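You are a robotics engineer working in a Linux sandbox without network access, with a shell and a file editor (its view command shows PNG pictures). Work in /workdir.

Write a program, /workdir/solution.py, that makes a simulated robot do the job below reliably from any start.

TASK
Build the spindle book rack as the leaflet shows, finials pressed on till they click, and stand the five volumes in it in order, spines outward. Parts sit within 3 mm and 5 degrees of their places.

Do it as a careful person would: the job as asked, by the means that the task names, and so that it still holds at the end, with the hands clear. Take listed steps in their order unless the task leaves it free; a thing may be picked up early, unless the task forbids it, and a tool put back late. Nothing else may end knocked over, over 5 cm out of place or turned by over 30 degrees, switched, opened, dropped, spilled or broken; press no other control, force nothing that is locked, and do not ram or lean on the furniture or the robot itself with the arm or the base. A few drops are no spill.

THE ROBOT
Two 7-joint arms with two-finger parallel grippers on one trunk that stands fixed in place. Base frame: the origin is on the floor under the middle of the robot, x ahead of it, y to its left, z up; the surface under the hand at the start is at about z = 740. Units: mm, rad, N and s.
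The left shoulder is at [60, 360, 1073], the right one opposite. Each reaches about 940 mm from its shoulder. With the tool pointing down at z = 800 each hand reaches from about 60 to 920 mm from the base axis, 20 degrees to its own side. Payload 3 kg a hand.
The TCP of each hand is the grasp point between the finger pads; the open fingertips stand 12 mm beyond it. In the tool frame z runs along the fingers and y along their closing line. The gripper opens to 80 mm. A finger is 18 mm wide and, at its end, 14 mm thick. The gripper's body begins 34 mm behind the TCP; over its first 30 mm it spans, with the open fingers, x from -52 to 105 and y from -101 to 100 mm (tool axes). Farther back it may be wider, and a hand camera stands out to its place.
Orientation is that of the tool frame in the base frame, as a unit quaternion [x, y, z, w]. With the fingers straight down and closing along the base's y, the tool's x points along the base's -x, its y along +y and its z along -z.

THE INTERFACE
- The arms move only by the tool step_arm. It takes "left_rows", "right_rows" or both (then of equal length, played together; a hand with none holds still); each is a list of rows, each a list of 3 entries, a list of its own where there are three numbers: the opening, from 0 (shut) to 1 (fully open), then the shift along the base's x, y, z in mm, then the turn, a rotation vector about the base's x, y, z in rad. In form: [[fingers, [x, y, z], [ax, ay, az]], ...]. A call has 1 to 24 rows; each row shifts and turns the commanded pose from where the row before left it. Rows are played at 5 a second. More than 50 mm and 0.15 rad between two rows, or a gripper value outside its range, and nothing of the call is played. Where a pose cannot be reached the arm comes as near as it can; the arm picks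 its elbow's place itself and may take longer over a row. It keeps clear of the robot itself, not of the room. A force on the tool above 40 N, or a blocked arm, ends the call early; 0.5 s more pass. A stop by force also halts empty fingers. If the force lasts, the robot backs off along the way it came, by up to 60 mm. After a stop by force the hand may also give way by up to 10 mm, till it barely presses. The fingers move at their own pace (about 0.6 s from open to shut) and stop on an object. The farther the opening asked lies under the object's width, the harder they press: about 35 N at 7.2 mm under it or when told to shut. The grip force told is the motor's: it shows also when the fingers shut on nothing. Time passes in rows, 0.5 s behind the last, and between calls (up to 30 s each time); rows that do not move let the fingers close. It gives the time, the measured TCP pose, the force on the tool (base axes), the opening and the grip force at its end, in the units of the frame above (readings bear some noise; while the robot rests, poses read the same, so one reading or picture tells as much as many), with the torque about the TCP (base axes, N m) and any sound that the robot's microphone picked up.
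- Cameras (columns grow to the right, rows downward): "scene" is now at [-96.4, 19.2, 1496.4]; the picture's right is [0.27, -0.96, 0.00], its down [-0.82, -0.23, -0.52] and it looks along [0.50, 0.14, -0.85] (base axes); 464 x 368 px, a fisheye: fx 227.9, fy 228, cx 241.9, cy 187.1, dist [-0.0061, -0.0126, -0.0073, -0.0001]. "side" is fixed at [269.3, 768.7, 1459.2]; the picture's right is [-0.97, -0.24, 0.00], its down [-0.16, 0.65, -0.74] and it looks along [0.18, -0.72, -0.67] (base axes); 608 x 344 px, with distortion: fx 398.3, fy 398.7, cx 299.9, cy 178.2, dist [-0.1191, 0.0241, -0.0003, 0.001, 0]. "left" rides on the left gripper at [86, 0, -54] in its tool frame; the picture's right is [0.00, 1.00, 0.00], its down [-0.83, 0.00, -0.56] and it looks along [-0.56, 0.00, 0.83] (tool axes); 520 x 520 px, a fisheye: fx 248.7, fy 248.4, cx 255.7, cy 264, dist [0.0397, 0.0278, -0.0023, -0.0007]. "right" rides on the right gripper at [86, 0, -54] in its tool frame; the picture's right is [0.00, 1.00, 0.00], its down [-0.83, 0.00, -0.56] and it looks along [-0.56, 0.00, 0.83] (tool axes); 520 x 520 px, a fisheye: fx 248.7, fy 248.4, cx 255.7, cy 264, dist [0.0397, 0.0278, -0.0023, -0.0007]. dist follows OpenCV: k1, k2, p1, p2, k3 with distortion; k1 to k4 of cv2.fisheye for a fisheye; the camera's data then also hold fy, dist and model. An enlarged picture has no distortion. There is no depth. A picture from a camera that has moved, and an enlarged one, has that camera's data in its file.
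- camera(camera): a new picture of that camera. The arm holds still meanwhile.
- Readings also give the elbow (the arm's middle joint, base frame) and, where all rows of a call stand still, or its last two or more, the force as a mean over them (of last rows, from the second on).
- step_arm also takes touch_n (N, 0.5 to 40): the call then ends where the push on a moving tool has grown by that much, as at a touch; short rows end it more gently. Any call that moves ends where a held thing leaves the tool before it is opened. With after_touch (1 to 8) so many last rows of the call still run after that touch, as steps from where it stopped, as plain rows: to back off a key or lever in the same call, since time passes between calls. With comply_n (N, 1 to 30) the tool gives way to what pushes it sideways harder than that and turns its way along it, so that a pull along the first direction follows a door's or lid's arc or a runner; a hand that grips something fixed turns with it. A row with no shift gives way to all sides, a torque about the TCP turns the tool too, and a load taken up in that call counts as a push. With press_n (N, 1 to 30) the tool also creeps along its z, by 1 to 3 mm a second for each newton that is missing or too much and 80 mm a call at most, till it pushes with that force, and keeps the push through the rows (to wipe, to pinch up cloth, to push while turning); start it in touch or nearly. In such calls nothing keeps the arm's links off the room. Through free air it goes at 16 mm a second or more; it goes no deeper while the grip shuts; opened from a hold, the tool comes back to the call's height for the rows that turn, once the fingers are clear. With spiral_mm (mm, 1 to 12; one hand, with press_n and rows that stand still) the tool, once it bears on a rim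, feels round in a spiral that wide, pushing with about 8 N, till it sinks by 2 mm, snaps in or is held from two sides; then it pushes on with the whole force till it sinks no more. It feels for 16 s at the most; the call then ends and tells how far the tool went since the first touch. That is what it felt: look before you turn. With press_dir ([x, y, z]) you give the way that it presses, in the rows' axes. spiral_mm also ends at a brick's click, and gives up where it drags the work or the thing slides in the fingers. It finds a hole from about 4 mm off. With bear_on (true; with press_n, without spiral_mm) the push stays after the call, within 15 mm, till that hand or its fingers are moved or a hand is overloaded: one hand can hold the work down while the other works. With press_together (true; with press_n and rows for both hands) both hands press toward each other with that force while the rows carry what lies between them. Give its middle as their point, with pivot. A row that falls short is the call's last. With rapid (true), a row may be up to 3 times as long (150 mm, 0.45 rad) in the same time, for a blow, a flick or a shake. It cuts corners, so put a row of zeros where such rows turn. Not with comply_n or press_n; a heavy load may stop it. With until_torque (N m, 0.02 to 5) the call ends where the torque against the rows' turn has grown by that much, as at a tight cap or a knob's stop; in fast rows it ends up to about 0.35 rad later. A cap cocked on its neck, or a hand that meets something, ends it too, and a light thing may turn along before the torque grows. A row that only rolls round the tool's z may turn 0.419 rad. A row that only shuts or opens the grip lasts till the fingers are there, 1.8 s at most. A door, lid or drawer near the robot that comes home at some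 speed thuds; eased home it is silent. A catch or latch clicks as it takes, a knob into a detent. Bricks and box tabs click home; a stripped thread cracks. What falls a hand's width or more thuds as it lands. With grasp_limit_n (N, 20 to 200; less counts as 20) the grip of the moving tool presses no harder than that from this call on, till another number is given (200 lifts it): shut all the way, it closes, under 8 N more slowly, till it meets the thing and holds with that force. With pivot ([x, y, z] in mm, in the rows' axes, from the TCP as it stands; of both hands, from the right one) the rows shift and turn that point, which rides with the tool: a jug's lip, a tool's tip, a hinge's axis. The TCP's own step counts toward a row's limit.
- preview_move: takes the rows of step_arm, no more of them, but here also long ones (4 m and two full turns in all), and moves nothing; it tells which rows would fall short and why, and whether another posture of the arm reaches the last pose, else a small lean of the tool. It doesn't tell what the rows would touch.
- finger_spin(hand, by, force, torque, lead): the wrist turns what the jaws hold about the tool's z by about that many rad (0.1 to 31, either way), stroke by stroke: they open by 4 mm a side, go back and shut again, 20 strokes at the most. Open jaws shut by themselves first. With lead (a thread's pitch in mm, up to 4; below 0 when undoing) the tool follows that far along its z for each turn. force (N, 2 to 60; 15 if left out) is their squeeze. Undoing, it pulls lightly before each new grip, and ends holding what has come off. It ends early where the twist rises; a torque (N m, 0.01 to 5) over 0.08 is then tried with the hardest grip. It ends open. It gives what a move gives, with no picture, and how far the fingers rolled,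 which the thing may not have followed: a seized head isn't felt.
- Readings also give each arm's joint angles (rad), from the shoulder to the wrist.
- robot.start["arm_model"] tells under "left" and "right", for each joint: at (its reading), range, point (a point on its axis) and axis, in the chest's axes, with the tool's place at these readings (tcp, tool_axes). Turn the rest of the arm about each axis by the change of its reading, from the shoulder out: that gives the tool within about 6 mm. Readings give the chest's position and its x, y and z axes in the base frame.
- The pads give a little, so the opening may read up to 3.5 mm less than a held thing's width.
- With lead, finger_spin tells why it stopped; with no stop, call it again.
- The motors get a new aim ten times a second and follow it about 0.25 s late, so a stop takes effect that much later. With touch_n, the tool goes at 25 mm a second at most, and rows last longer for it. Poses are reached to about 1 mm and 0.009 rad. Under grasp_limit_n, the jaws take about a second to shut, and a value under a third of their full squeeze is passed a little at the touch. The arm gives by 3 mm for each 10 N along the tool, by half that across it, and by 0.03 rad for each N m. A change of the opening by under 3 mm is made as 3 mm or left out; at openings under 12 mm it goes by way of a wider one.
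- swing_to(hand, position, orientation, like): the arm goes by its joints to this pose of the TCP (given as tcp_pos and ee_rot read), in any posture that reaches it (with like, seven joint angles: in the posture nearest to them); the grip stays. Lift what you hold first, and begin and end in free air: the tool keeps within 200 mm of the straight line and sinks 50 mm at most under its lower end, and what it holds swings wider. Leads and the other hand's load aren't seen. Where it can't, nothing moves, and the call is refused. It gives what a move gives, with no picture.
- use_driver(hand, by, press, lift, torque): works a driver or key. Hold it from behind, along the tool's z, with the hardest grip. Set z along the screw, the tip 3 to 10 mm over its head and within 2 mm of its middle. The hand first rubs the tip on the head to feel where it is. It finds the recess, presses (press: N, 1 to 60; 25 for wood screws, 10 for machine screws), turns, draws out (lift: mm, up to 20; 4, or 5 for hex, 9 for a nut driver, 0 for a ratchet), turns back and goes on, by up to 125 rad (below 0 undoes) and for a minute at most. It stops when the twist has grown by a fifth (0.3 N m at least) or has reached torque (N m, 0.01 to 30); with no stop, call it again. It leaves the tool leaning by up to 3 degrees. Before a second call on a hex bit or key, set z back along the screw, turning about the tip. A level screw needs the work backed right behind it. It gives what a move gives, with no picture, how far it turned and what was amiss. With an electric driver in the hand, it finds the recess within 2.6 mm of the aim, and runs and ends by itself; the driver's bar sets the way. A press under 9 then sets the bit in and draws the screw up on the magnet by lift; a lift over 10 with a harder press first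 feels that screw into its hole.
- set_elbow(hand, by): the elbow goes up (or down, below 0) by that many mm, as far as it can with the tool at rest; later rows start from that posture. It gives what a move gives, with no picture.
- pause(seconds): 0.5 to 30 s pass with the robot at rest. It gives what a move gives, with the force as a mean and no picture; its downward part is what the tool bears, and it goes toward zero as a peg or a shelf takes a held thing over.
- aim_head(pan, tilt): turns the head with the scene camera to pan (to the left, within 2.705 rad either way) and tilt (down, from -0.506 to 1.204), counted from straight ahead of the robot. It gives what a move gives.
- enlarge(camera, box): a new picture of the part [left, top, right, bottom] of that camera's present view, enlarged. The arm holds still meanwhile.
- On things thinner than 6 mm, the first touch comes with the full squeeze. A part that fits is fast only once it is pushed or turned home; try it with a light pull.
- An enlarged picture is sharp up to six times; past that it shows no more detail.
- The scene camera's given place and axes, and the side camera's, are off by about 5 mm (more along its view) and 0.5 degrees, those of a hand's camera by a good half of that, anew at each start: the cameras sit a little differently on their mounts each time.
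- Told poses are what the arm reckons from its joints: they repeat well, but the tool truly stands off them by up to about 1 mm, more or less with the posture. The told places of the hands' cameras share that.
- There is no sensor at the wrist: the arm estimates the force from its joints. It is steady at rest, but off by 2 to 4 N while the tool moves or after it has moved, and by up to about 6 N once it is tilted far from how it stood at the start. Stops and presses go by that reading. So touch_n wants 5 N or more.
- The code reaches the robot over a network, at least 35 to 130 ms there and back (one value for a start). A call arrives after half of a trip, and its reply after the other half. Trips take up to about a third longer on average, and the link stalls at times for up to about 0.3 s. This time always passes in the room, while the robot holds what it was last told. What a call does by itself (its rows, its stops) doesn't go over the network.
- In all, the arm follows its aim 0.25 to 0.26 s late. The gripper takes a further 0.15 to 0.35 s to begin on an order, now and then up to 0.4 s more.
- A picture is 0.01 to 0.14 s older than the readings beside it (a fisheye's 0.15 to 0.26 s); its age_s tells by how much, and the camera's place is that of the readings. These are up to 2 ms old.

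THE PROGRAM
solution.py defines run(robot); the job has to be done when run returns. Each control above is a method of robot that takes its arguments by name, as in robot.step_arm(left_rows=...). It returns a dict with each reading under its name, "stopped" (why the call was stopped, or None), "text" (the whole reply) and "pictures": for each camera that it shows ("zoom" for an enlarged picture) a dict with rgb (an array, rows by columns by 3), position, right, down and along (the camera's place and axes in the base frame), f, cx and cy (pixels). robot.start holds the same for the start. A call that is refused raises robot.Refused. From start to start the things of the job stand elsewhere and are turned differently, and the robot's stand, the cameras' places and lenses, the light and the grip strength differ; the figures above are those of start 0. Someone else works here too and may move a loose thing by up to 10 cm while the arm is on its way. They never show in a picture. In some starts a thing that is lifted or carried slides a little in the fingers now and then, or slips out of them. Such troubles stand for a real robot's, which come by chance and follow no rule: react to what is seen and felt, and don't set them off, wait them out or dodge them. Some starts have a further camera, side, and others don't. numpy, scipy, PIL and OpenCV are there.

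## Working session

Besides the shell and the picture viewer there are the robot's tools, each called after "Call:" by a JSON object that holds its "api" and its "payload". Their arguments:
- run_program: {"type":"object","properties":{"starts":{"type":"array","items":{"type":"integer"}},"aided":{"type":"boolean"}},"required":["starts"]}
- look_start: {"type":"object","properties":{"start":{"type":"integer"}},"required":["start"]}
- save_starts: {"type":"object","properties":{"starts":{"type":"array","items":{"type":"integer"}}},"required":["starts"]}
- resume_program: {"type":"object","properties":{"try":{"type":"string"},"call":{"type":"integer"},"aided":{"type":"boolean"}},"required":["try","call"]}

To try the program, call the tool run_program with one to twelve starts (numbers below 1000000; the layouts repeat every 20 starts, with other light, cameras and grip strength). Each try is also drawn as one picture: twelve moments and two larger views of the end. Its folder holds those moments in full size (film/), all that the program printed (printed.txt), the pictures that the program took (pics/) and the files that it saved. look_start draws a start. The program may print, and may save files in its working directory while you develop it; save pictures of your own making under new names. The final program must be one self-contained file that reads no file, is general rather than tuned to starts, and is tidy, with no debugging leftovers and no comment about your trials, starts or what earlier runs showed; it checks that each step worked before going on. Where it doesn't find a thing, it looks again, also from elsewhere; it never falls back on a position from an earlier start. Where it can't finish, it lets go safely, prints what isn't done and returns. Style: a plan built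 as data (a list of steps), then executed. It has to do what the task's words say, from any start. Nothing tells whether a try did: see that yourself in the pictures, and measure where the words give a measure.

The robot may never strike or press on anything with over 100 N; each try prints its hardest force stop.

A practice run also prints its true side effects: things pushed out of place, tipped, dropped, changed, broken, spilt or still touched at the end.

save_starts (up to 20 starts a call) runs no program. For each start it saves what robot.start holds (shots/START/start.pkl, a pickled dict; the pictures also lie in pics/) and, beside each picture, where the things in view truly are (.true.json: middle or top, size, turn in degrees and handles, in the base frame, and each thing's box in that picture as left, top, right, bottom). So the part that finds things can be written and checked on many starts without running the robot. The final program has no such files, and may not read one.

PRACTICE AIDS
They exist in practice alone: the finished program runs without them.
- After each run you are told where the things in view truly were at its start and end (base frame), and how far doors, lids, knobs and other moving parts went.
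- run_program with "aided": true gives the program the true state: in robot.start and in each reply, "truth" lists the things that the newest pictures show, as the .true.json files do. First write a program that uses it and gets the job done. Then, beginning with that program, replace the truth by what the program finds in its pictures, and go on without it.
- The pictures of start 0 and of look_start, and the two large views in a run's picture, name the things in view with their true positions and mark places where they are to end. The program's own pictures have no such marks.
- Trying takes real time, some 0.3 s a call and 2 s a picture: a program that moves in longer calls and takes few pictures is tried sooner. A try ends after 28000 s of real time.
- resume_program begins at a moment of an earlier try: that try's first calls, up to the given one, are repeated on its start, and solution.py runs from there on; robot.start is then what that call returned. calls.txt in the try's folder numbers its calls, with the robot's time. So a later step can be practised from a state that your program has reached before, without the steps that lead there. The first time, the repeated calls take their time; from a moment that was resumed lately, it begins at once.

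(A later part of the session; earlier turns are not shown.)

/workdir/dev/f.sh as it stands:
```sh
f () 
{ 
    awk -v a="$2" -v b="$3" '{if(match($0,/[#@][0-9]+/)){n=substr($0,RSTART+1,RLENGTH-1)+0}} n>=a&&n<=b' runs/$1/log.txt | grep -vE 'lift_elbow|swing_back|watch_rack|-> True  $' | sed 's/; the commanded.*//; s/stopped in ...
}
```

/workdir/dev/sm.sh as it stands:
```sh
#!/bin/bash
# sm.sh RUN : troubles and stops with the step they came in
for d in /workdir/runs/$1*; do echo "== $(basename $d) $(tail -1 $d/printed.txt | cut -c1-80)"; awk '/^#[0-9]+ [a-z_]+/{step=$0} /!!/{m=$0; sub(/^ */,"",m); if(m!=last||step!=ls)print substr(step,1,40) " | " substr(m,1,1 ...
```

View /workdir/tmp/o.png

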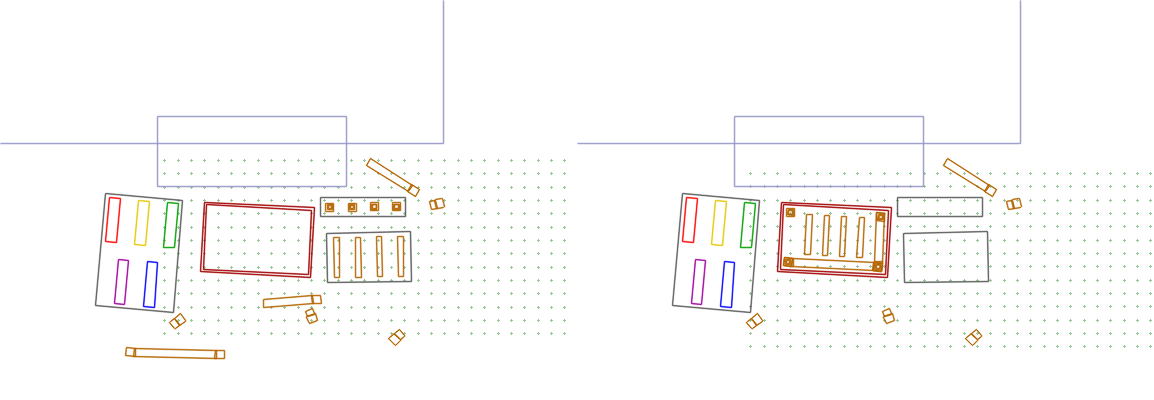

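Call:
{"api": "run_program", "payload": {"starts": [246,257,258,259,261,262,263,264,265,266,269,272], "aided": true}}

```text
start 246: the program ran to its end; ended at 1611 s after 1009 calls; force stops 0; side effects: none; picture: runs/050_start246/film.png
truly, at the start (base frame, mm): rack base middle [582.0, 58.0, 757.0], turned -92.0 degrees; spindle middle [645.0, -110.0, 796.0], turned 0.0 degrees; spindle middle [645.0, -160.0, 796.0], turned 0.0 degrees; spindle middle [645.0, -210.0, 796.0], turned 0.0 degrees; spindle middle [645.0, -260.0, 796.0], turned 0.0 degrees; long rail middle [454.0, 96.0, 747.0], turned -101.0 degrees; short rail middle [383.0, 153.0, 747.0], turned -175.0 degrees; short rail middle [374.0, -89.0, 747.0], turned 49.0 degrees; divider middle [549.0, -152.0, 784.0], turned -94.0 degrees; divider middle [545.0, -200.0, 784.0], turned -94.0 degrees; divider middle [542.0, -248.0, 784.0], turned -94.0 degrees; divider middle [539.0, -296.0, 784.0], turned -94.0 degrees; red volume middle [605.0, 395.0, 817.0], turned -90.0 degrees; blue volume middle [469.0, 296.0, 817.0], turned -90.0 degrees; yellow volume middle [605.0, 329.0, 817.0], turned -90.0 degrees; green volume middle [605.0, 263.0, 817.0], turned -90.0 degrees
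truly, at the end (base frame, mm): rack base middle [543.0, 60.0, 757.0], turned -91.0 degrees; spindle middle [488.0, 163.0, 808.0], turned -15.0 degrees; spindle middle [485.0, -41.0, 808.0], turned 31.0 degrees; spindle middle [597.0, -43.0, 808.0], turned 13.0 degrees; spindle middle [600.0, 161.0, 808.0], turned 44.0 degrees; long rail middle [599.0, 59.0, 839.0], turned -91.0 degrees; short rail middle [542.0, -42.0, 839.0], turned -91.0 degrees; short rail middle [544.0, 162.0, 839.0], turned -91.0 degrees; divider middle [534.0, 1.0, 796.0], turned -91.0 degrees; divider middle [534.0, 41.0, 796.0], turned -91.0 degrees; divider middle [535.0, 80.0, 796.0], turned -91.0 degrees; divider middle [536.0, 119.0, 796.0], turned -91.0 degrees; red volume middle [536.0, 138.0, 845.0], turned -91.0 degrees; blue volume middle [536.0, 101.0, 845.0], turned -91.0 degrees; yellow volume middle [535.0, 60.0, 845.0], turned -91.0 degrees; green volume middle [534.0, 22.0, 845.0], turned -91.0 degrees
off: 0 clicks 4 310 MB

start 257: the program ran to its end; ended at 3256 s after 2840 calls; force stops 0; side effects: rack divider0 is still touched; picture: runs/050_start257/film.png
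truly, at the start (base frame, mm): rack base middle [679.0, 63.0, 757.0], turned -90.0 degrees; spindle middle [711.0, -122.0, 796.0], turned -3.0 degrees; spindle middle [708.0, -172.0, 796.0], turned -3.0 degrees; spindle middle [706.0, -222.0, 796.0], turned -3.0 degrees; spindle middle [703.0, -272.0, 796.0], turned -3.0 degrees; long rail middle [539.0, 77.0, 747.0], turned -84.0 degrees; short rail middle [433.0, 140.0, 747.0], turned 8.0 degrees; short rail middle [460.0, -79.0, 747.0], turned 153.0 degrees; divider middle [573.0, -114.0, 784.0], turned -79.0 degrees; divider middle [582.0, -161.0, 784.0], turned -79.0 degrees; divider middle [591.0, -209.0, 784.0], turned -79.0 degrees; divider middle [600.0, -256.0, 784.0], turned -79.0 degrees; red volume middle [713.0, 381.0, 817.0], turned -90.0 degrees; blue volume middle [577.0, 282.0, 817.0], turned -90.0 degrees; yellow volume middle [713.0, 315.0, 817.0], turned -90.0 degrees; green volume middle [713.0, 249.0, 817.0], turned -90.0 degrees
truly, at the end (base frame, mm): rack base middle [640.0, 65.0, 757.0], turned -89.0 degrees; spindle middle [751.0, -132.0, 796.0], turned -17.0 degrees; spindle middle [735.0, -180.0, 796.0], turned -17.0 degrees; spindle middle [720.0, -226.0, 796.0], turned -18.0 degrees; spindle middle [705.0, -274.0, 796.0], turned -19.0 degrees; long rail middle [560.0, -401.0, 747.0], turned 180.0 degrees; short rail middle [433.0, 140.0, 747.0], turned 8.0 degrees; short rail middle [460.0, -79.0, 747.0], turned 153.0 degrees; divider middle [673.0, -117.0, 784.0], turned -110.0 degrees; divider middle [661.0, -153.0, 784.0], turned -110.0 degrees; divider middle [647.0, -184.0, 778.0], turned -110.0 degrees; divider middle [631.0, 124.0, 796.0], turned -89.0 degrees; red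 volume middle [713.0, 381.0, 817.0], turned -90.0 degrees; blue volume middle [577.0, 282.0, 817.0], turned -90.0 degrees; yellow volume middle [713.0, 315.0, 817.0], turned -90.0 degrees; green volume middle [713.0, 249.0, 817.0], turned -90.0 degrees
divider 2 n_path>.Trouble: the fingers met something on their way to the divider
off: divider 2:[-39.5, 0.0, 0.0]t0 divider 3:[-78.7, 0.0, 0.0]t0 divider 4:[-117.9, 0.0, 0.0]t0 back left spindle:[300.4, 51.5, -12.0]t0 14 clicks 0 322 MB

start 258: the program ran to its end; ended at 1433 s after 972 calls; force stops 0; side effects: none; picture: runs/050_start258/film.png
truly, at the start (base frame, mm): rack base middle [658.0, 18.0, 757.0], turned -93.0 degrees; spindle middle [745.0, -160.0, 796.0], turned 0.0 degrees; spindle middle [745.0, -210.0, 796.0], turned 0.0 degrees; spindle middle [745.0, -260.0, 796.0], turned 0.0 degrees; spindle middle [745.0, -310.0, 796.0], turned 0.0 degrees; long rail middle [531.0, -61.0, 747.0], turned -95.0 degrees; short rail middle [435.0, 174.0, 747.0], turned -164.0 degrees; short rail middle [475.0, -75.0, 747.0], turned -11.0 degrees; divider middle [649.0, -168.0, 784.0], turned -93.0 degrees; divider middle [647.0, -215.0, 784.0], turned -93.0 degrees; divider middle [644.0, -263.0, 784.0], turned -93.0 degrees; divider middle [642.0, -311.0, 784.0], turned -93.0 degrees; red volume middle [713.0, 331.0, 817.0], turned -90.0 degrees; blue volume middle [577.0, 232.0, 817.0], turned -90.0 degrees; yellow volume middle [713.0, 265.0, 817.0], turned -90.0 degrees; green volume middle [713.0, 199.0, 817.0], turned -90.0 degrees
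truly, at the end (base frame, mm): rack base middle [646.0, 19.0, 757.0], turned -93.0 degrees; spindle middle [585.0, -80.0, 808.0], turned 12.0 degrees; spindle middle [596.0, 124.0, 808.0], turned 42.0 degrees; spindle middle [697.0, -86.0, 808.0], turned 11.0 degrees; spindle middle [707.0, 118.0, 808.0], turned 57.0 degrees; long rail middle [702.0, 16.0, 839.0], turned -93.0 degrees; short rail middle [641.0, -83.0, 839.0], turned -93.0 degrees; short rail middle [652.0, 121.0, 839.0], turned -93.0 degrees; divider middle [636.0, -39.0, 796.0], turned -93.0 degrees; divider middle [638.0, 0.0, 796.0], turned -93.0 degrees; divider middle [639.0, 40.0, 796.0], turned -93.0 degrees; divider middle [641.0, 79.0, 796.0], turned -93.0 degrees; red volume middle [642.0, 98.0, 845.0], turned -93.0 degrees; blue volume middle [641.0, 60.0, 845.0], turned -93.0 degrees; yellow volume middle [638.0, 20.0, 845.0], turned -93.0 degrees; green volume middle [637.0, -19.0, 845.0], turned -93.0 degrees
off: 0 clicks 4 320 MB

start 259: the program ran to its end; ended at 2746 s after 2026 calls; force stops 0; side effects: none; picture: runs/050_start259/film.png
truly, at the start (base frame, mm): rack base middle [507.0, 35.0, 757.0], turned -91.0 degrees; spindle middle [595.0, -160.0, 796.0], turned 0.0 degrees; spindle middle [595.0, -210.0, 796.0], turned 0.0 degrees; spindle middle [595.0, -260.0, 796.0], turned 0.0 degrees; spindle middle [595.0, -310.0, 796.0], turned 0.0 degrees; long rail middle [391.0, 30.0, 747.0], turned -87.0 degrees; short rail middle [342.0, 86.0, 747.0], turned -6.0 degrees; short rail middle [302.0, -255.0, 747.0], turned -149.0 degrees; divider middle [454.0, -146.0, 784.0], turned -74.0 degrees; divider middle [467.0, -193.0, 784.0], turned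 -74.0 degrees; divider middle [480.0, -239.0, 784.0], turned -74.0 degrees; divider middle [493.0, -285.0, 784.0], turned -74.0 degrees; red volume middle [563.0, 331.0, 817.0], turned -90.0 degrees; blue volume middle [427.0, 232.0, 817.0], turned -90.0 degrees; yellow volume middle [563.0, 265.0, 817.0], turned -90.0 degrees; green volume middle [563.0, 199.0, 817.0], turned -90.0 degrees
truly, at the end (base frame, mm): rack base middle [495.0, 35.0, 757.0], turned -91.0 degrees; spindle middle [438.0, -66.0, 808.0], turned 30.0 degrees; spindle middle [436.0, 137.0, 809.0], turned 56.0 degrees; spindle middle [550.0, -68.0, 808.0], turned 14.0 degrees; spindle middle [553.0, 136.0, 808.0], turned 88.0 degrees; long rail middle [554.0, 33.0, 855.0], turned -92.0 degrees; short rail middle [488.0, 136.0, 848.0], turned -90.0 degrees; short rail middle [479.0, 125.0, 781.0], turned -80.0 degrees; divider middle [488.0, 54.0, 796.0], turned -91.0 degrees; divider middle [487.0, 15.0, 796.0], turned -91.0 degrees; divider middle [488.0, 94.0, 796.0], turned 89.0 degrees; divider middle [487.0, -24.0, 796.0], turned -91.0 degrees; red volume middle [563.0, 331.0, 817.0], turned -90.0 degrees; blue volume middle [427.0, 232.0, 817.0], turned -90.0 degrees; yellow volume middle [563.0, 265.0, 817.0], turned -90.0 degrees; green volume middle [563.0, 199.0, 817.0], turned -91.0 degrees
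right rail <run_path>.Trouble: the short rail cannot be got at
off: front left spindle:[0.5, -4.8, 1.0]t6 back rail:[1.0, 3.0, 16.0]t12 left rail:[0.6, -8.7, 9.0]t10 right rail:[-191.2, -17.5, -58.0]t0 8 clicks 0 324 MB

start 261: the program ran to its end; ended at 1486 s after 960 calls; force stops 0; side effects: none; picture: runs/050_start261/film.png
truly, at the start (base frame, mm): rack base middle [510.0, 18.0, 757.0], turned 86.0 degrees; spindle middle [595.0, -164.0, 796.0], turned -4.0 degrees; spindle middle [592.0, -214.0, 796.0], turned -4.0 degrees; spindle middle [588.0, -264.0, 796.0], turned -4.0 degrees; spindle middle [585.0, -314.0, 796.0], turned -4.0 degrees; long rail middle [352.0, 43.0, 747.0], turned -87.0 degrees; short rail middle [288.0, -11.0, 747.0], turned -14.0 degrees; short rail middle [322.0, -290.0, 747.0], turned 176.0 degrees; divider middle [485.0, -163.0, 784.0], turned -90.0 degrees; divider middle [485.0, -211.0, 784.0], turned -90.0 degrees; divider middle [485.0, -259.0, 784.0], turned -90.0 degrees; divider middle [485.0, -307.0, 784.0], turned -90.0 degrees; red volume middle [553.0, 338.0, 817.0], turned -98.0 degrees; blue volume middle [405.0, 259.0, 817.0], turned -98.0 degrees; yellow volume middle [544.0, 273.0, 817.0], turned -98.0 degrees; green volume middle [535.0, 207.0, 817.0], turned -98.0 degrees
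truly, at the end (base frame, mm): rack base middle [510.0, 18.0, 757.0], turned 86.0 degrees; spindle middle [573.0, 117.0, 808.0], turned -33.0 degrees; spindle middle [560.0, -86.0, 808.0], turned 12.0 degrees; spindle middle [461.0, 123.0, 808.0], turned 42.0 degrees; spindle middle [448.0, -80.0, 808.0], turned 27.0 degrees; long rail middle [455.0, 21.0, 839.0], turned -94.0 degrees; short rail middle [504.0, -83.0, 839.0], turned 86.0 degrees; short rail middle [517.0, 120.0, 839.0], turned 87.0 degrees; divider middle [515.0, -41.0, 796.0], turned -94.0 degrees; divider middle [517.0, -1.0, 796.0], turned -94.0 degrees; divider middle [520.0, 37.0, 796.0], turned -94.0 degrees; divider middle [523.0, 77.0, 796.0], turned -94.0 degrees; red volume middle [514.0, -60.0, 845.0], turned 87.0 degrees; blue volume middle [516.0, -22.0, 845.0], turned 87.0 degrees; yellow volume middle [519.0, 18.0, 845.0], turned 86.0 degrees; green volume middle [520.0, 55.0, 845.0], turned 86.0 degrees
off: 0 clicks 4 327 MB

start 262: the program ran to its end; ended at 1674 s after 1127 calls; force stops 0; side effects: none; picture: runs/050_start262/film.png
truly, at the start (base frame, mm): rack base middle [727.0, 135.0, 757.0], turned -90.0 degrees; spindle middle [795.0, -60.0, 796.0], turned 0.0 degrees; spindle middle [795.0, -110.0, 796.0], turned 0.0 degrees; spindle middle [795.0, -160.0, 796.0], turned 0.0 degrees; spindle middle [795.0, -210.0, 796.0], turned 0.0 degrees; long rail middle [506.0, -25.0, 747.0], turned 89.0 degrees; short rail middle [494.0, 235.0, 747.0], turned 8.0 degrees; short rail middle [457.0, -10.0, 747.0], turned -179.0 degrees; divider middle [675.0, -48.0, 784.0], turned -87.0 degrees; divider middle [678.0, -96.0, 784.0], turned -87.0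 degrees; divider middle [680.0, -144.0, 784.0], turned -87.0 degrees; divider middle [682.0, -192.0, 784.0], turned -87.0 degrees; red volume middle [746.0, 451.0, 817.0], turned -86.0 degrees; blue volume middle [617.0, 344.0, 817.0], turned -86.0 degrees; yellow volume middle [750.0, 385.0, 817.0], turned -86.0 degrees; green volume middle [754.0, 319.0, 817.0], turned -86.0 degrees
truly, at the end (base frame, mm): rack base middle [698.0, 136.0, 757.0], turned -90.0 degrees; spindle middle [754.0, 237.0, 808.0], turned 76.0 degrees; spindle middle [643.0, 33.0, 808.0], turned 16.0 degrees; spindle middle [642.0, 237.0, 808.0], turned 31.0 degrees; spindle middle [754.0, 34.0, 808.0], turned 14.0 degrees; long rail middle [755.0, 136.0, 839.0], turned 90.0 degrees; short rail middle [699.0, 33.0, 839.0], turned -90.0 degrees; short rail middle [699.0, 237.0, 839.0], turned -90.0 degrees; divider middle [690.0, 195.0, 796.0], turned -90.0 degrees; divider middle [691.0, 155.0, 796.0], turned -90.0 degrees; divider middle [691.0, 77.0, 796.0], turned -90.0 degrees; divider middle [691.0, 116.0, 796.0], turned -90.0 degrees; red volume middle [690.0, 215.0, 845.0], turned -90.0 degrees; blue volume middle [691.0, 175.0, 845.0], turned -90.0 degrees; yellow volume middle [691.0, 136.0, 845.0], turned -90.0 degrees; green volume middle [691.0, 97.0, 845.0], turned -90.0 degrees
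off: 0 clicks 4 321 MB

start 263: the program ran to its end; ended at 1779 s after 1219 calls; force stops 0; side effects: none; picture: runs/050_start263/film.png
truly, at the start (base frame, mm): rack base middle [562.0, 72.0, 757.0], turned -93.0 degrees; spindle middle [635.0, -91.0, 796.0], turned 0.0 degrees; spindle middle [635.0, -141.0, 796.0], turned 0.0 degrees; spindle middle [636.0, -191.0, 796.0], turned 0.0 degrees; spindle middle [636.0, -241.0, 796.0], turned 0.0 degrees; long rail middle [385.0, 73.0, 747.0], turned 89.0 degrees; short rail middle [357.0, -124.0, 747.0], turned 149.0 degrees; short rail middle [391.0, -313.0, 747.0], turned -140.0 degrees; divider middle [522.0, -107.0, 784.0], turned -89.0 degrees; divider middle [522.0, -155.0, 784.0], turned -89.0 degrees; divider middle [523.0, -203.0, 784.0], turned -89.0 degrees; divider middle [523.0, -251.0, 784.0], turned -89.0 degrees; red volume middle [606.0, 397.0, 817.0], turned -95.0 degrees; blue volume middle [461.0, 312.0, 817.0], turned -95.0 degrees; yellow volume middle [600.0, 332.0, 817.0], turned -95.0 degrees; green volume middle [594.0, 266.0, 817.0], turned -95.0 degrees
truly, at the end (base frame, mm): rack base middle [545.0, 74.0, 757.0], turned -93.0 degrees; spindle middle [606.0, 173.0, 808.0], turned -33.0 degrees; spindle middle [485.0, -25.0, 808.0], turned 28.0 degrees; spindle middle [494.0, 179.0, 808.0], turned 32.0 degrees; spindle middle [597.0, -31.0, 808.0], turned 12.0 degrees; long rail middle [601.0, 71.0, 839.0], turned 87.0 degrees; short rail middle [541.0, -28.0, 839.0], turned -93.0 degrees; short rail middle [551.0, 176.0, 839.0], turned -93.0 degrees; divider middle [535.0, 15.0, 796.0], turned -93.0 degrees; divider middle [536.0, 55.0, 796.0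], turned -93.0 degrees; divider middle [538.0, 94.0, 796.0], turned -93.0 degrees; divider middle [540.0, 134.0, 796.0], turned -93.0 degrees; red volume middle [542.0, 153.0, 845.0], turned -93.0 degrees; blue volume middle [540.0, 115.0, 845.0], turned -93.0 degrees; yellow volume middle [539.0, 74.0, 845.0], turned -93.0 degrees; green volume middle [536.0, 34.0, 845.0], turned -93.0 degrees
off: 0 clicks 4 320 MB

start 264: the program ran to its end; ended at 1951 s after 1267 calls; force stops 0; side effects: none; picture: runs/050_start264/film.png
truly, at the start (base frame, mm): rack base middle [531.0, 10.0, 757.0], turned -86.0 degrees; spindle middle [597.0, -169.0, 796.0], turned -6.0 degrees; spindle middle [592.0, -219.0, 796.0], turned -6.0 degrees; spindle middle [587.0, -268.0, 796.0], turned -6.0 degrees; spindle middle [582.0, -318.0, 796.0], turned -6.0 degrees; long rail middle [408.0, 46.0, 747.0], turned -85.0 degrees; short rail middle [321.0, 140.0, 747.0], turned 169.0 degrees; short rail middle [302.0, -346.0, 747.0], turned -7.0 degrees; divider middle [459.0, -204.0, 784.0], turned -90.0 degrees; divider middle [459.0, -252.0, 784.0], turned -90.0 degrees; divider middle [459.0, -300.0, 784.0], turned -90.0 degrees; divider middle [459.0, -348.0, 784.0], turned -90.0 degrees; red volume middle [557.0, 336.0, 817.0], turned -89.0 degrees; blue volume middle [424.0, 234.0, 817.0], turned -89.0 degrees; yellow volume middle [559.0, 270.0, 817.0], turned -89.0 degrees; green volume middle [561.0, 204.0, 817.0], turned -89.0 degrees
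truly, at the end (base frame, mm): rack base middle [503.0, 9.0, 757.0], turned -86.0 degrees; spindle middle [455.0, -96.0, 808.0], turned 20.0 degrees; spindle middle [441.0, 107.0, 808.0], turned 35.0 degrees; spindle middle [566.0, -88.0, 808.0], turned 18.0 degrees; spindle middle [553.0, 115.0, 808.0], turned 49.0 degrees; long rail middle [560.0, 13.0, 839.0], turned -86.0 degrees; short rail middle [497.0, 111.0, 839.0], turned -86.0 degrees; short rail middle [511.0, -92.0, 839.0], turned -86.0 degrees; divider middle [492.0, 68.0, 796.0], turned -86.0 degrees; divider middle [494.0, 29.0, 796.0], turned -86.0 degrees; divider middle [497.0, -11.0, 796.0], turned -86.0 degrees; divider middle [499.0, -50.0, 796.0], turned -86.0 degrees; red volume middle [490.0, 89.0, 845.0], turned -86.0 degrees; blue volume middle [493.0, 49.0, 845.0], turned -86.0 degrees; yellow volume middle [495.0, 10.0, 845.0], turned -86.0 degrees; green volume middle [499.0, -29.0, 845.0], turned -86.0 degrees
off: 0 clicks 4 323 MB

start 265: the program ran to its end; ended at 1364 s after 911 calls; force stops 0; side effects: none; picture: runs/050_start265/film.png
truly, at the start (base frame, mm): rack base middle [717.0, 52.0, 757.0], turned -90.0 degrees; spindle middle [795.0, -110.0, 796.0], turned 0.0 degrees; spindle middle [795.0, -160.0, 796.0], turned 0.0 degrees; spindle middle [795.0, -210.0, 796.0], turned 0.0 degrees; spindle middle [795.0, -260.0, 796.0], turned 0.0 degrees; long rail middle [591.0, 9.0, 747.0], turned -91.0 degrees; short rail middle [486.0, 97.0, 747.0], turned -4.0 degrees; short rail middle [526.0, -152.0, 747.0], turned 93.0 degrees; divider middle [684.0, -135.0, 784.0], turned -91.0 degrees; divider middle [684.0, -183.0, 784.0], turned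 -91.0 degrees; divider middle [683.0, -231.0, 784.0], turned -91.0 degrees; divider middle [682.0, -279.0, 784.0], turned -91.0 degrees; red volume middle [763.0, 381.0, 817.0], turned -90.0 degrees; blue volume middle [627.0, 282.0, 817.0], turned -90.0 degrees; yellow volume middle [763.0, 315.0, 817.0], turned -90.0 degrees; green volume middle [763.0, 249.0, 817.0], turned -90.0 degrees
truly, at the end (base frame, mm): rack base middle [696.0, 53.0, 757.0], turned -90.0 degrees; spindle middle [641.0, -49.0, 808.0], turned 15.0 degrees; spindle middle [640.0, 154.0, 808.0], turned 31.0 degrees; spindle middle [753.0, -49.0, 808.0], turned 15.0 degrees; spindle middle [751.0, 155.0, 808.0], turned 31.0 degrees; long rail middle [752.0, 53.0, 839.0], turned -90.0 degrees; short rail middle [697.0, -50.0, 839.0], turned -90.0 degrees; short rail middle [696.0, 155.0, 839.0], turned -90.0 degrees; divider middle [688.0, -7.0, 796.0], turned -90.0 degrees; divider middle [689.0, 33.0, 796.0], turned -90.0 degrees; divider middle [688.0, 72.0, 796.0], turned -89.0 degrees; divider middle [688.0, 112.0, 796.0], turned -90.0 degrees; red volume middle [688.0, 130.0, 845.0], turned -89.0 degrees; blue volume middle [688.0, 93.0, 845.0], turned -89.0 degrees; yellow volume middle [688.0, 53.0, 845.0], turned -89.0 degrees; green volume middle [688.0, 13.0, 845.0], turned -90.0 degrees
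off: 0 clicks 4 313 MB

start 266: the program ran to its end; ended at 1566 s after 1136 calls; force stops 0; side effects: none; picture: runs/050_start266/film.png
truly, at the start (base frame, mm): rack base middle [582.0, 58.0, 757.0], turned -92.0 degrees; spindle middle [645.0, -110.0, 796.0], turned 0.0 degrees; spindle middle [645.0, -160.0, 796.0], turned 0.0 degrees; spindle middle [645.0, -210.0, 796.0], turned 0.0 degrees; spindle middle [645.0, -260.0, 796.0], turned 0.0 degrees; long rail middle [454.0, 96.0, 747.0], turned -101.0 degrees; short rail middle [383.0, 153.0, 747.0], turned -175.0 degrees; short rail middle [374.0, -89.0, 747.0], turned 49.0 degrees; divider middle [549.0, -152.0, 784.0], turned -94.0 degrees; divider middle [545.0, -200.0, 784.0], turned -94.0 degrees; divider middle [542.0, -248.0, 784.0], turned -94.0 degrees; divider middle [539.0, -296.0, 784.0], turned -94.0 degrees; red volume middle [605.0, 395.0, 817.0], turned -90.0 degrees; blue volume middle [469.0, 296.0, 817.0], turned -90.0 degrees; yellow volume middle [605.0, 329.0, 817.0], turned -90.0 degrees; green volume middle [605.0, 263.0, 817.0], turned -90.0 degrees
truly, at the end (base frame, mm): rack base middle [540.0, 60.0, 757.0], turned -91.0 degrees; spindle middle [485.0, 163.0, 808.0], turned -15.0 degrees; spindle middle [482.0, -41.0, 808.0], turned 30.0 degrees; spindle middle [594.0, -43.0, 808.0], turned 15.0 degrees; spindle middle [597.0, 161.0, 808.0], turned 30.0 degrees; long rail middle [495.0, -476.0, 749.0], turned 164.0 degrees; short rail middle [383.0, 153.0, 747.0], turned -175.0 degrees; short rail middle [374.0, -89.0, 747.0], turned 49.0 degrees; divider middle [532.0, 41.0, 796.0], turned -91.0 degrees; divider middle [531.0, 1.0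, 796.0], turned -91.0 degrees; divider middle [532.0, 80.0, 796.0], turned -91.0 degrees; divider middle [532.0, 119.0, 796.0], turned -91.0 degrees; red volume middle [605.0, 395.0, 817.0], turned -90.0 degrees; blue volume middle [469.0, 296.0, 817.0], turned -90.0 degrees; yellow volume middle [605.0, 329.0, 817.0], turned -90.0 degrees; green volume middle [605.0, 263.0, 817.0], turned -90.0 degrees
back rail <run_path>.Trouble: the long rail cannot be got at
off: back rail:[536.7, -91.6, -90.0]t90 left rail:[11.3, -158.5, -92.0]t0 right rail:[50.4, -163.3, -92.0]t0 volume 1:[-257.7, 67.1, -28.0]t0 7 clicks 0 320 MB

start 269: the program ran to its end; ended at 1456 s after 954 calls; force stops 0; side effects: none; picture: runs/050_start269/film.png
truly, at the start (base frame, mm): rack base middle [543.0, 124.0, 757.0], turned 91.0 degrees; spindle middle [640.0, -100.0, 796.0], turned 1.0 degrees; spindle middle [641.0, -150.0, 796.0], turned 1.0 degrees; spindle middle [642.0, -200.0, 796.0], turned 1.0 degrees; spindle middle [643.0, -250.0, 796.0], turned 1.0 degrees; long rail middle [315.0, 135.0, 747.0], turned -87.0 degrees; short rail middle [409.0, 182.0, 747.0], turned 21.0 degrees; short rail middle [355.0, -95.0, 747.0], turned 94.0 degrees; divider middle [519.0, -58.0, 784.0], turned -88.0 degrees; divider middle [521.0, -106.0, 784.0], turned -88.0 degrees; divider middle [523.0, -154.0, 784.0], turned -88.0 degrees; divider middle [524.0, -202.0, 784.0], turned -88.0 degrees; red volume middle [613.0, 431.0, 817.0], turned -90.0 degrees; blue volume middle [477.0, 332.0, 817.0], turned -90.0 degrees; yellow volume middle [613.0, 365.0, 817.0], turned -90.0 degrees; green volume middle [613.0, 299.0, 817.0], turned -90.0 degrees
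truly, at the end (base frame, mm): rack base middle [543.0, 124.0, 757.0], turned 91.0 degrees; spindle middle [598.0, 227.0, 808.0], turned -58.0 degrees; spindle middle [602.0, 23.0, 808.0], turned 16.0 degrees; spindle middle [486.0, 224.0, 808.0], turned 46.0 degrees; spindle middle [489.0, 21.0, 808.0], turned 31.0 degrees; long rail middle [488.0, 122.0, 839.0], turned -89.0 degrees; short rail middle [541.0, 225.0, 839.0], turned 91.0 degrees; short rail middle [545.0, 22.0, 839.0], turned 91.0 degrees; divider middle [551.0, 144.0, 796.0], turned -89.0 degrees; divider middle [550.0, 183.0, 796.0], turned -89.0 degrees; divider middle [552.0, 104.0, 796.0], turned -89.0 degrees; divider middle [552.0, 65.0, 796.0], turned -89.0 degrees; red volume middle [552.0, 44.0, 845.0], turned 92.0 degrees; blue volume middle [552.0, 85.0, 845.0], turned 91.0 degrees; yellow volume middle [551.0, 124.0, 845.0], turned 91.0 degrees; green volume middle [550.0, 162.0, 845.0], turned 91.0 degrees
off: 0 clicks 4 321 MB

start 272: the program ran to its end; ended at 1456 s after 1002 calls; force stops 0; side effects: none; picture: runs/050_start272/film.png
truly, at the start (base frame, mm): rack base middle [655.0, 65.0, 757.0], turned -81.0 degrees; spindle middle [745.0, -110.0, 796.0], turned 0.0 degrees; spindle middle [745.0, -160.0, 796.0], turned 0.0 degrees; spindle middle [745.0, -210.0, 796.0], turned 0.0 degrees; spindle middle [745.0, -260.0, 796.0], turned 0.0 degrees; long rail middle [535.0, 70.0, 747.0], turned -90.0 degrees; short rail middle [462.0, 146.0, 747.0], turned -12.0 degrees; short rail middle [457.0, -17.0, 747.0], turned 145.0 degrees; divider middle [601.0, -158.0, 784.0], turned -72.0 degrees; divider middle [616.0, -204.0, 784.0], turned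 -72.0 degrees; divider middle [631.0, -250.0, 784.0], turned -72.0 degrees; divider middle [646.0, -295.0, 784.0], turned -72.0 degrees; red volume middle [696.0, 397.0, 817.0], turned -88.0 degrees; blue volume middle [564.0, 293.0, 817.0], turned -88.0 degrees; yellow volume middle [698.0, 331.0, 817.0], turned -88.0 degrees; green volume middle [701.0, 265.0, 817.0], turned -88.0 degrees
truly, at the end (base frame, mm): rack base middle [655.0, 65.0, 757.0], turned -81.0 degrees; spindle middle [615.0, -44.0, 808.0], turned 9.0 degrees; spindle middle [584.0, 157.0, 808.0], turned 24.0 degrees; spindle middle [725.0, -26.0, 808.0], turned 8.0 degrees; spindle middle [695.0, 174.0, 808.0], turned 23.0 degrees; long rail middle [710.0, 74.0, 839.0], turned -81.0 degrees; short rail middle [670.0, -36.0, 839.0], turned -81.0 degrees; short rail middle [640.0, 166.0, 839.0], turned -81.0 degrees; divider middle [638.0, 123.0, 796.0], turned -81.0 degrees; divider middle [644.0, 84.0, 796.0], turned -81.0 degrees; divider middle [650.0, 44.0, 796.0], turned -82.0 degrees; divider middle [655.0, 6.0, 796.0], turned -81.0 degrees; red volume middle [634.0, 142.0, 845.0], turned -81.0 degrees; blue volume middle [642.0, 103.0, 845.0], turned -81.0 degrees; yellow volume middle [648.0, 64.0, 845.0], turned -81.0 degrees; green volume middle [655.0, 25.0, 845.0], turned -82.0 degrees
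off: 0 clicks 4 313 MB
```

```bash
cd /workdir; dev/sm.sh 050 9 | sed 's/install //; s/!! the //' | cut -c1-100; . dev/f.sh; f 050_start257 150 330 150| grep -vE 're_rack|load @' | head -40
```

```text
== 050_start246 off: 0 clicks 4 310 MB
#792 front right finial | finial lies otherwise than it did
== 050_start257 off: divider 2:[-39.5, 0.0, 0.0]t0 divider 3:[-78.7, 0.0, 0.0]t0 divider 4:[-117
#235 divider 2 | divider slipped out of the jaws
#369 divider 2 | divider is not where it was
#534 divider 2 | divider is not where it was
#818 divider 2 | divider is not where it was
#1121 divider 2 | fingers met something on their way to the divider
#1457 divider 2 | fingers met something on their way to the divider
#1793 divider 2 | fingers met something on their way to the divider
#2130 divider 2 | fingers met something on their way to the divider
#2471 divider 2 | fingers met something on their way to the divider
== 050_start258 off: 0 clicks 4 320 MB
#667 front left finial | finial slipped out of the jaws
== 050_start259 off: front left spindle:[0.5, -4.8, 1.0]t6 back rail:[1.0, 3.0, 16.0]t12 left ra
#287 divider 3 | divider 3 does not sit right
#369 divider 3 | divider 3 does not sit right
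#444 divider 3 | divider 3 does not sit right
#492 divider 3 | divider 3 does not sit right
#567 divider 3 | divider 3 does not sit right
#615 divider 3 | divider 3 does not sit right
#686 divider 3 | divider 3 does not sit right
#739 divider 3 | divider 3 does not go in
#808 divider 3 | divider 3 does not sit right
== 050_start261 off: 0 clicks 4 327 MB
#644 front left finial | finial lies otherwise than it did
== 050_start262 off: 0 clicks 4 321 MB
#441 back rail | long rail slipped out of the jaws
#707 back right finial | finial slipped out of the jaws
#761 back right finial | finial lies otherwise than it did
#872 front right finial | finial slipped out of the jaws
== 050_start263 off: 0 clicks 4 320 MB
#438 back rail | long rail is not where it was
#491 back rail | long rail cannot be got at
#493 back rail | long rail cannot be got at
#495 back rail | long rail cannot be got at
#585 left rail | left rail does not sit right
#638 left rail | left rail does not sit right
#932 front left finial | finial lies otherwise than it did
#986 front right finial | finial lies otherwise than it did
== 050_start264 off: 0 clicks 4 323 MB
#109 make_room | long rail is not where it was
#500 back rail | back rail does not go in
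#802 back right finial | left hand finds no free way
#815 back right finial | finial slipped out of the jaws
#1094 volume 3 | right arm does not reach that far
#1131 volume 4 | green volume slipped out of the jaws
== 050_start265 off: 0 clicks 4 313 MB
== 050_start266 off: back rail:[536.7, -91.6, -90.0]t90 left rail:[11.3, -158.5, -92.0]t0 right 
#263 divider 3 | divider slipped out of the jaws
#500 back rail | long rail slipped out of the jaws
#629 back rail | long rail is not where it was
#758 back rail | long rail is not where it was
#892 back rail | long rail is not where it was
#937 back rail | jaws missed the long rail
#1069 back rail | long rail is not where it was
#1120 back rail | fingers met something on their way to the long rail
#1131 back rail | long rail cannot be got at
== 050_start269 off: 0 clicks 4 321 MB
#674 front left finial | finial lies otherwise than it did
#728 front right finial | finial lies otherwise than it did
== 050_start272 off: 0 clicks 4 313 MB
#405 back rail | long rail slipped out of the jaws
#715 front right finial | finial lies otherwise than it did
#821 volume 2 | blue volume slipped out of the jaws
   resting @151 s0.82 d[0.4,-0.3,0.9] r[0.0,0.0,0.0]
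   -> None gap17.1 
  #155 set_down Way[right c1.3 [560.0,-400.0,754.0] yaw-0 lean[0.0,0.0] rel0.0]
   inspect @161 s0.82 d[0.3,-0.1,0.2] r[-0.0,-0.0,0.0]
   resting @166 s0.77 d[-0.1,0.2,1.2] r[0.0,0.0,-0.3]
 #166 draw_rack (647.9,63.4,740.0|-89.9)
   #183 OFF left d[4.5,-1.1,0.0] r[-0.0,0.4,-0.0] q [0.23,0.89,0.17,1.63,-0.94,0.33,1.18] plan [0.47,0.87,-0.09,1.66,-0.54,0.22,0.94] time_s: 273.2 le
   #184 OFF left d[5.4,-0.8,3.5] r[-0.1,0.5,0.4] q [0.14,0.7,0.3,1.72,-0.84,0.46,1.06] plan [0.45,0.66,-0.04,1.76,-0.45,0.35,0.83] time_s: 275.4 left_
 #186 roomy_pose
  -> (641.0,63.6,738.4|-89.4)  
 #186 draw_rack (641.0,63.6,738.4|-89.4)
   #198 OFF left d[5.0,-1.3,2.7] r[-0.2,0.2,0.0] q [0.09,1.02,0.43,1.38,-0.5,0.85,0.69] plan [0.42,0.96,-0.0,1.38,-0.0,0.8,0.44] time_s: 303.2 left_tc
   nd_rack @201 s0.91 d[-1.2,-1.2,-1.8] r[0.0,0.0,-1.8]
   -> False  
 #201 roomy_pose
  -> (639.0,64.3,738.4|-89.0)  
#201 install divider 1
 #201 grasp divider(599.8,-255.3,746.0|100.5) Way[right c3.5 [600.0,-255.0,811.0] yaw11 lean[0.0,0.0] rel0.0]
  resting @212 s0.87 d[-0.5,0.3,0.6] r[0.0,0.0,0.3]
  -> None gap11.5 
 #216 bring right divider 1
   inspect @221 s0.54 d[0.7,-0.2,0.5] r[0.0,0.3,-0.0]
  -> Way[right c2.1 [630.0,123.0,823.0] yaw1 lean[-0.0,-0.0] rel1]  
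 #221 aim right divider 1 Way[right c2.1 [630.0,123.0,823.0] yaw1 lean[-0.0,-0.0] rel1]
  inspect @226 s0.71 d[-0.1,0.0,-0.3] r[0.0,0.0,-0.0]
  inspect @229 s0.73 d[-0.0,-0.0,0.0] r[-0.0,-0.0,-0.0]
 #229 insert right Way[right c2.1 [630.0,123.0,823.0] yaw1 lean[-0.0,-0.0] rel1]
  -> True F[0.2,-1.7,0.4] gap11.5 
 #233 inspect right divider 1
  inspect @235 s0.71 d[0.1,0.1,-0.1] r[-0.0,-0.2,0.2] T[0.9,-0.5,-0.0] y0 t0
  -> (0.1,0.1,-0.1|0.2)  
#235 install divider 2
 #235 grasp divider(591.0,-208.1,746.0|100.5) Way[right c4.8 [591.0,-208.0,811.0] yaw11 lean[0.0,0.0] rel0.0]
  resting @241 s0.93 d[-0.4,-1.2,0.1] r[0.0,0.0,0.2]
  -> None gap11.5 
 #245 bring right divider 2
   #247 step_arm {} STOP row 4 (right hand): the held thing left the tool
  !! the divider slipped out of the jaws
 !! the divider slipped out of the jaws
#247 recover 0
```

View /workdir/runs/050_start257/film.png

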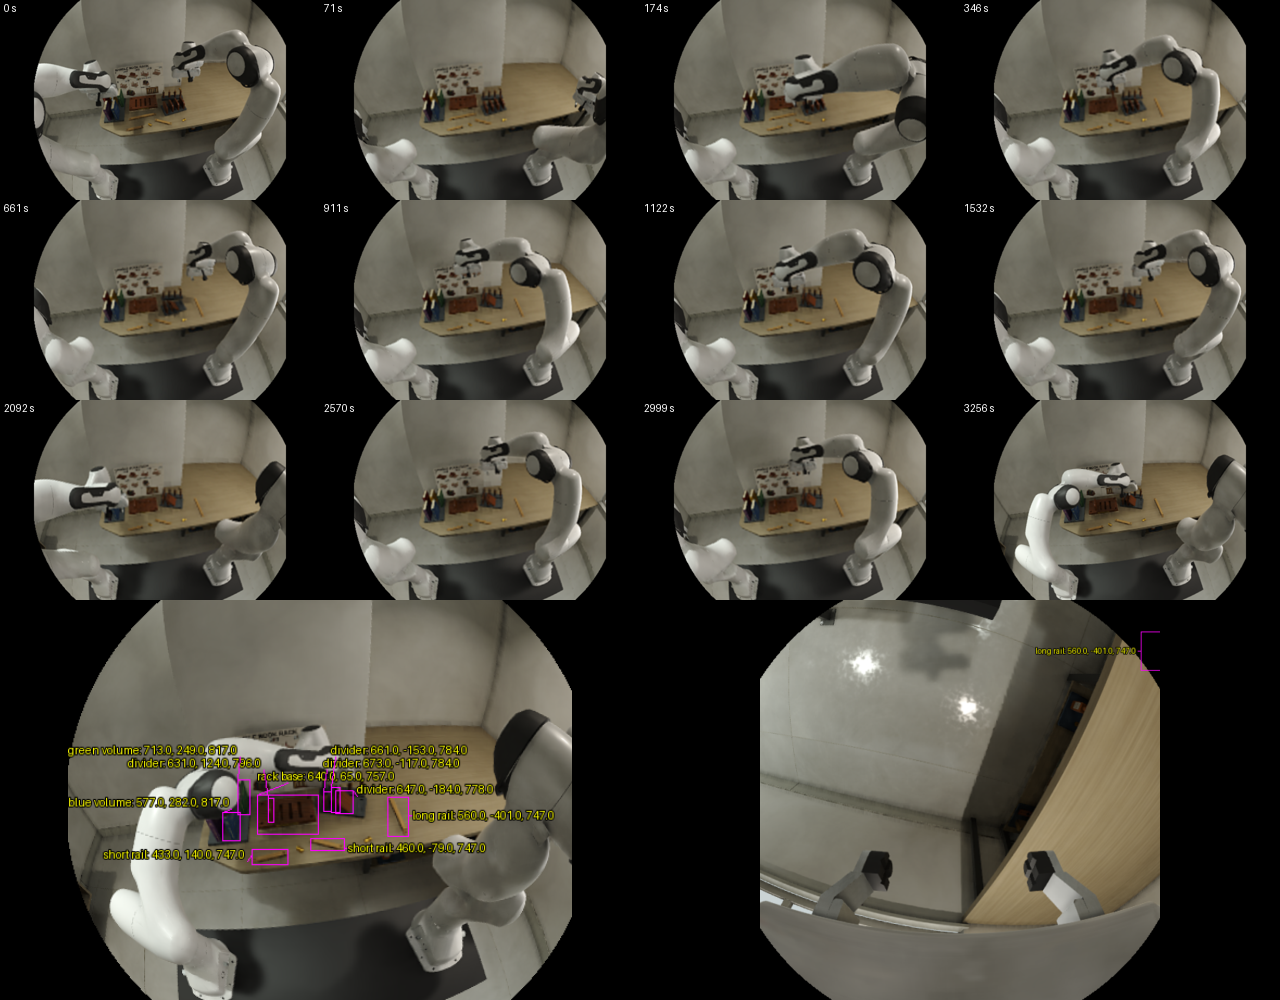

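```bash
cd /workdir; wc -l dev/src/*; ls; cat dev/f.sh; cat dev/sm.sh
```

```text
   163 dev/src/10_geometry.py
   139 dev/src/20_shapes.py
   213 dev/src/25_parts.py
    56 dev/src/30_view.py
   122 dev/src/32_fit.py
    57 dev/src/34_scan.py
   106 dev/src/40_arm.py
   160 dev/src/45_hand.py
   105 dev/src/50_world.py
   181 dev/src/52_survey.py
   307 dev/src/55_plan.py
   558 dev/src/60_job.py
    23 dev/src/70_run.py
  2190 total
__pycache__
dev
pics
runs
shots
solution.py
start0
tmp
f () 
{ 
    awk -v a="$2" -v b="$3" '{if(match($0,/[#@][0-9]+/)){n=substr($0,RSTART+1,RLENGTH-1)+0}} n>=a&&n<=b' runs/$1/log.txt | grep -vE 'lift_elbow|swing_back|watch_rack|-> True  $' | sed 's/; the commanded.*//; s/stopped in row/row/; s/, /,/g' | cut -c1-${4:-130}
}
#!/bin/bash
# sm.sh RUN : troubles and stops with the step they came in
for d in /workdir/runs/$1*; do echo "== $(basename $d) $(tail -1 $d/printed.txt | cut -c1-80)"; awk '/^#[0-9]+ [a-z_]+/{step=$0} /!!/{m=$0; sub(/^ */,"",m); if(m!=last||step!=ls)print substr(step,1,40) " | " substr(m,1,120); last=m; ls=step}' $d/log.txt | head -${2:-12}; done
```

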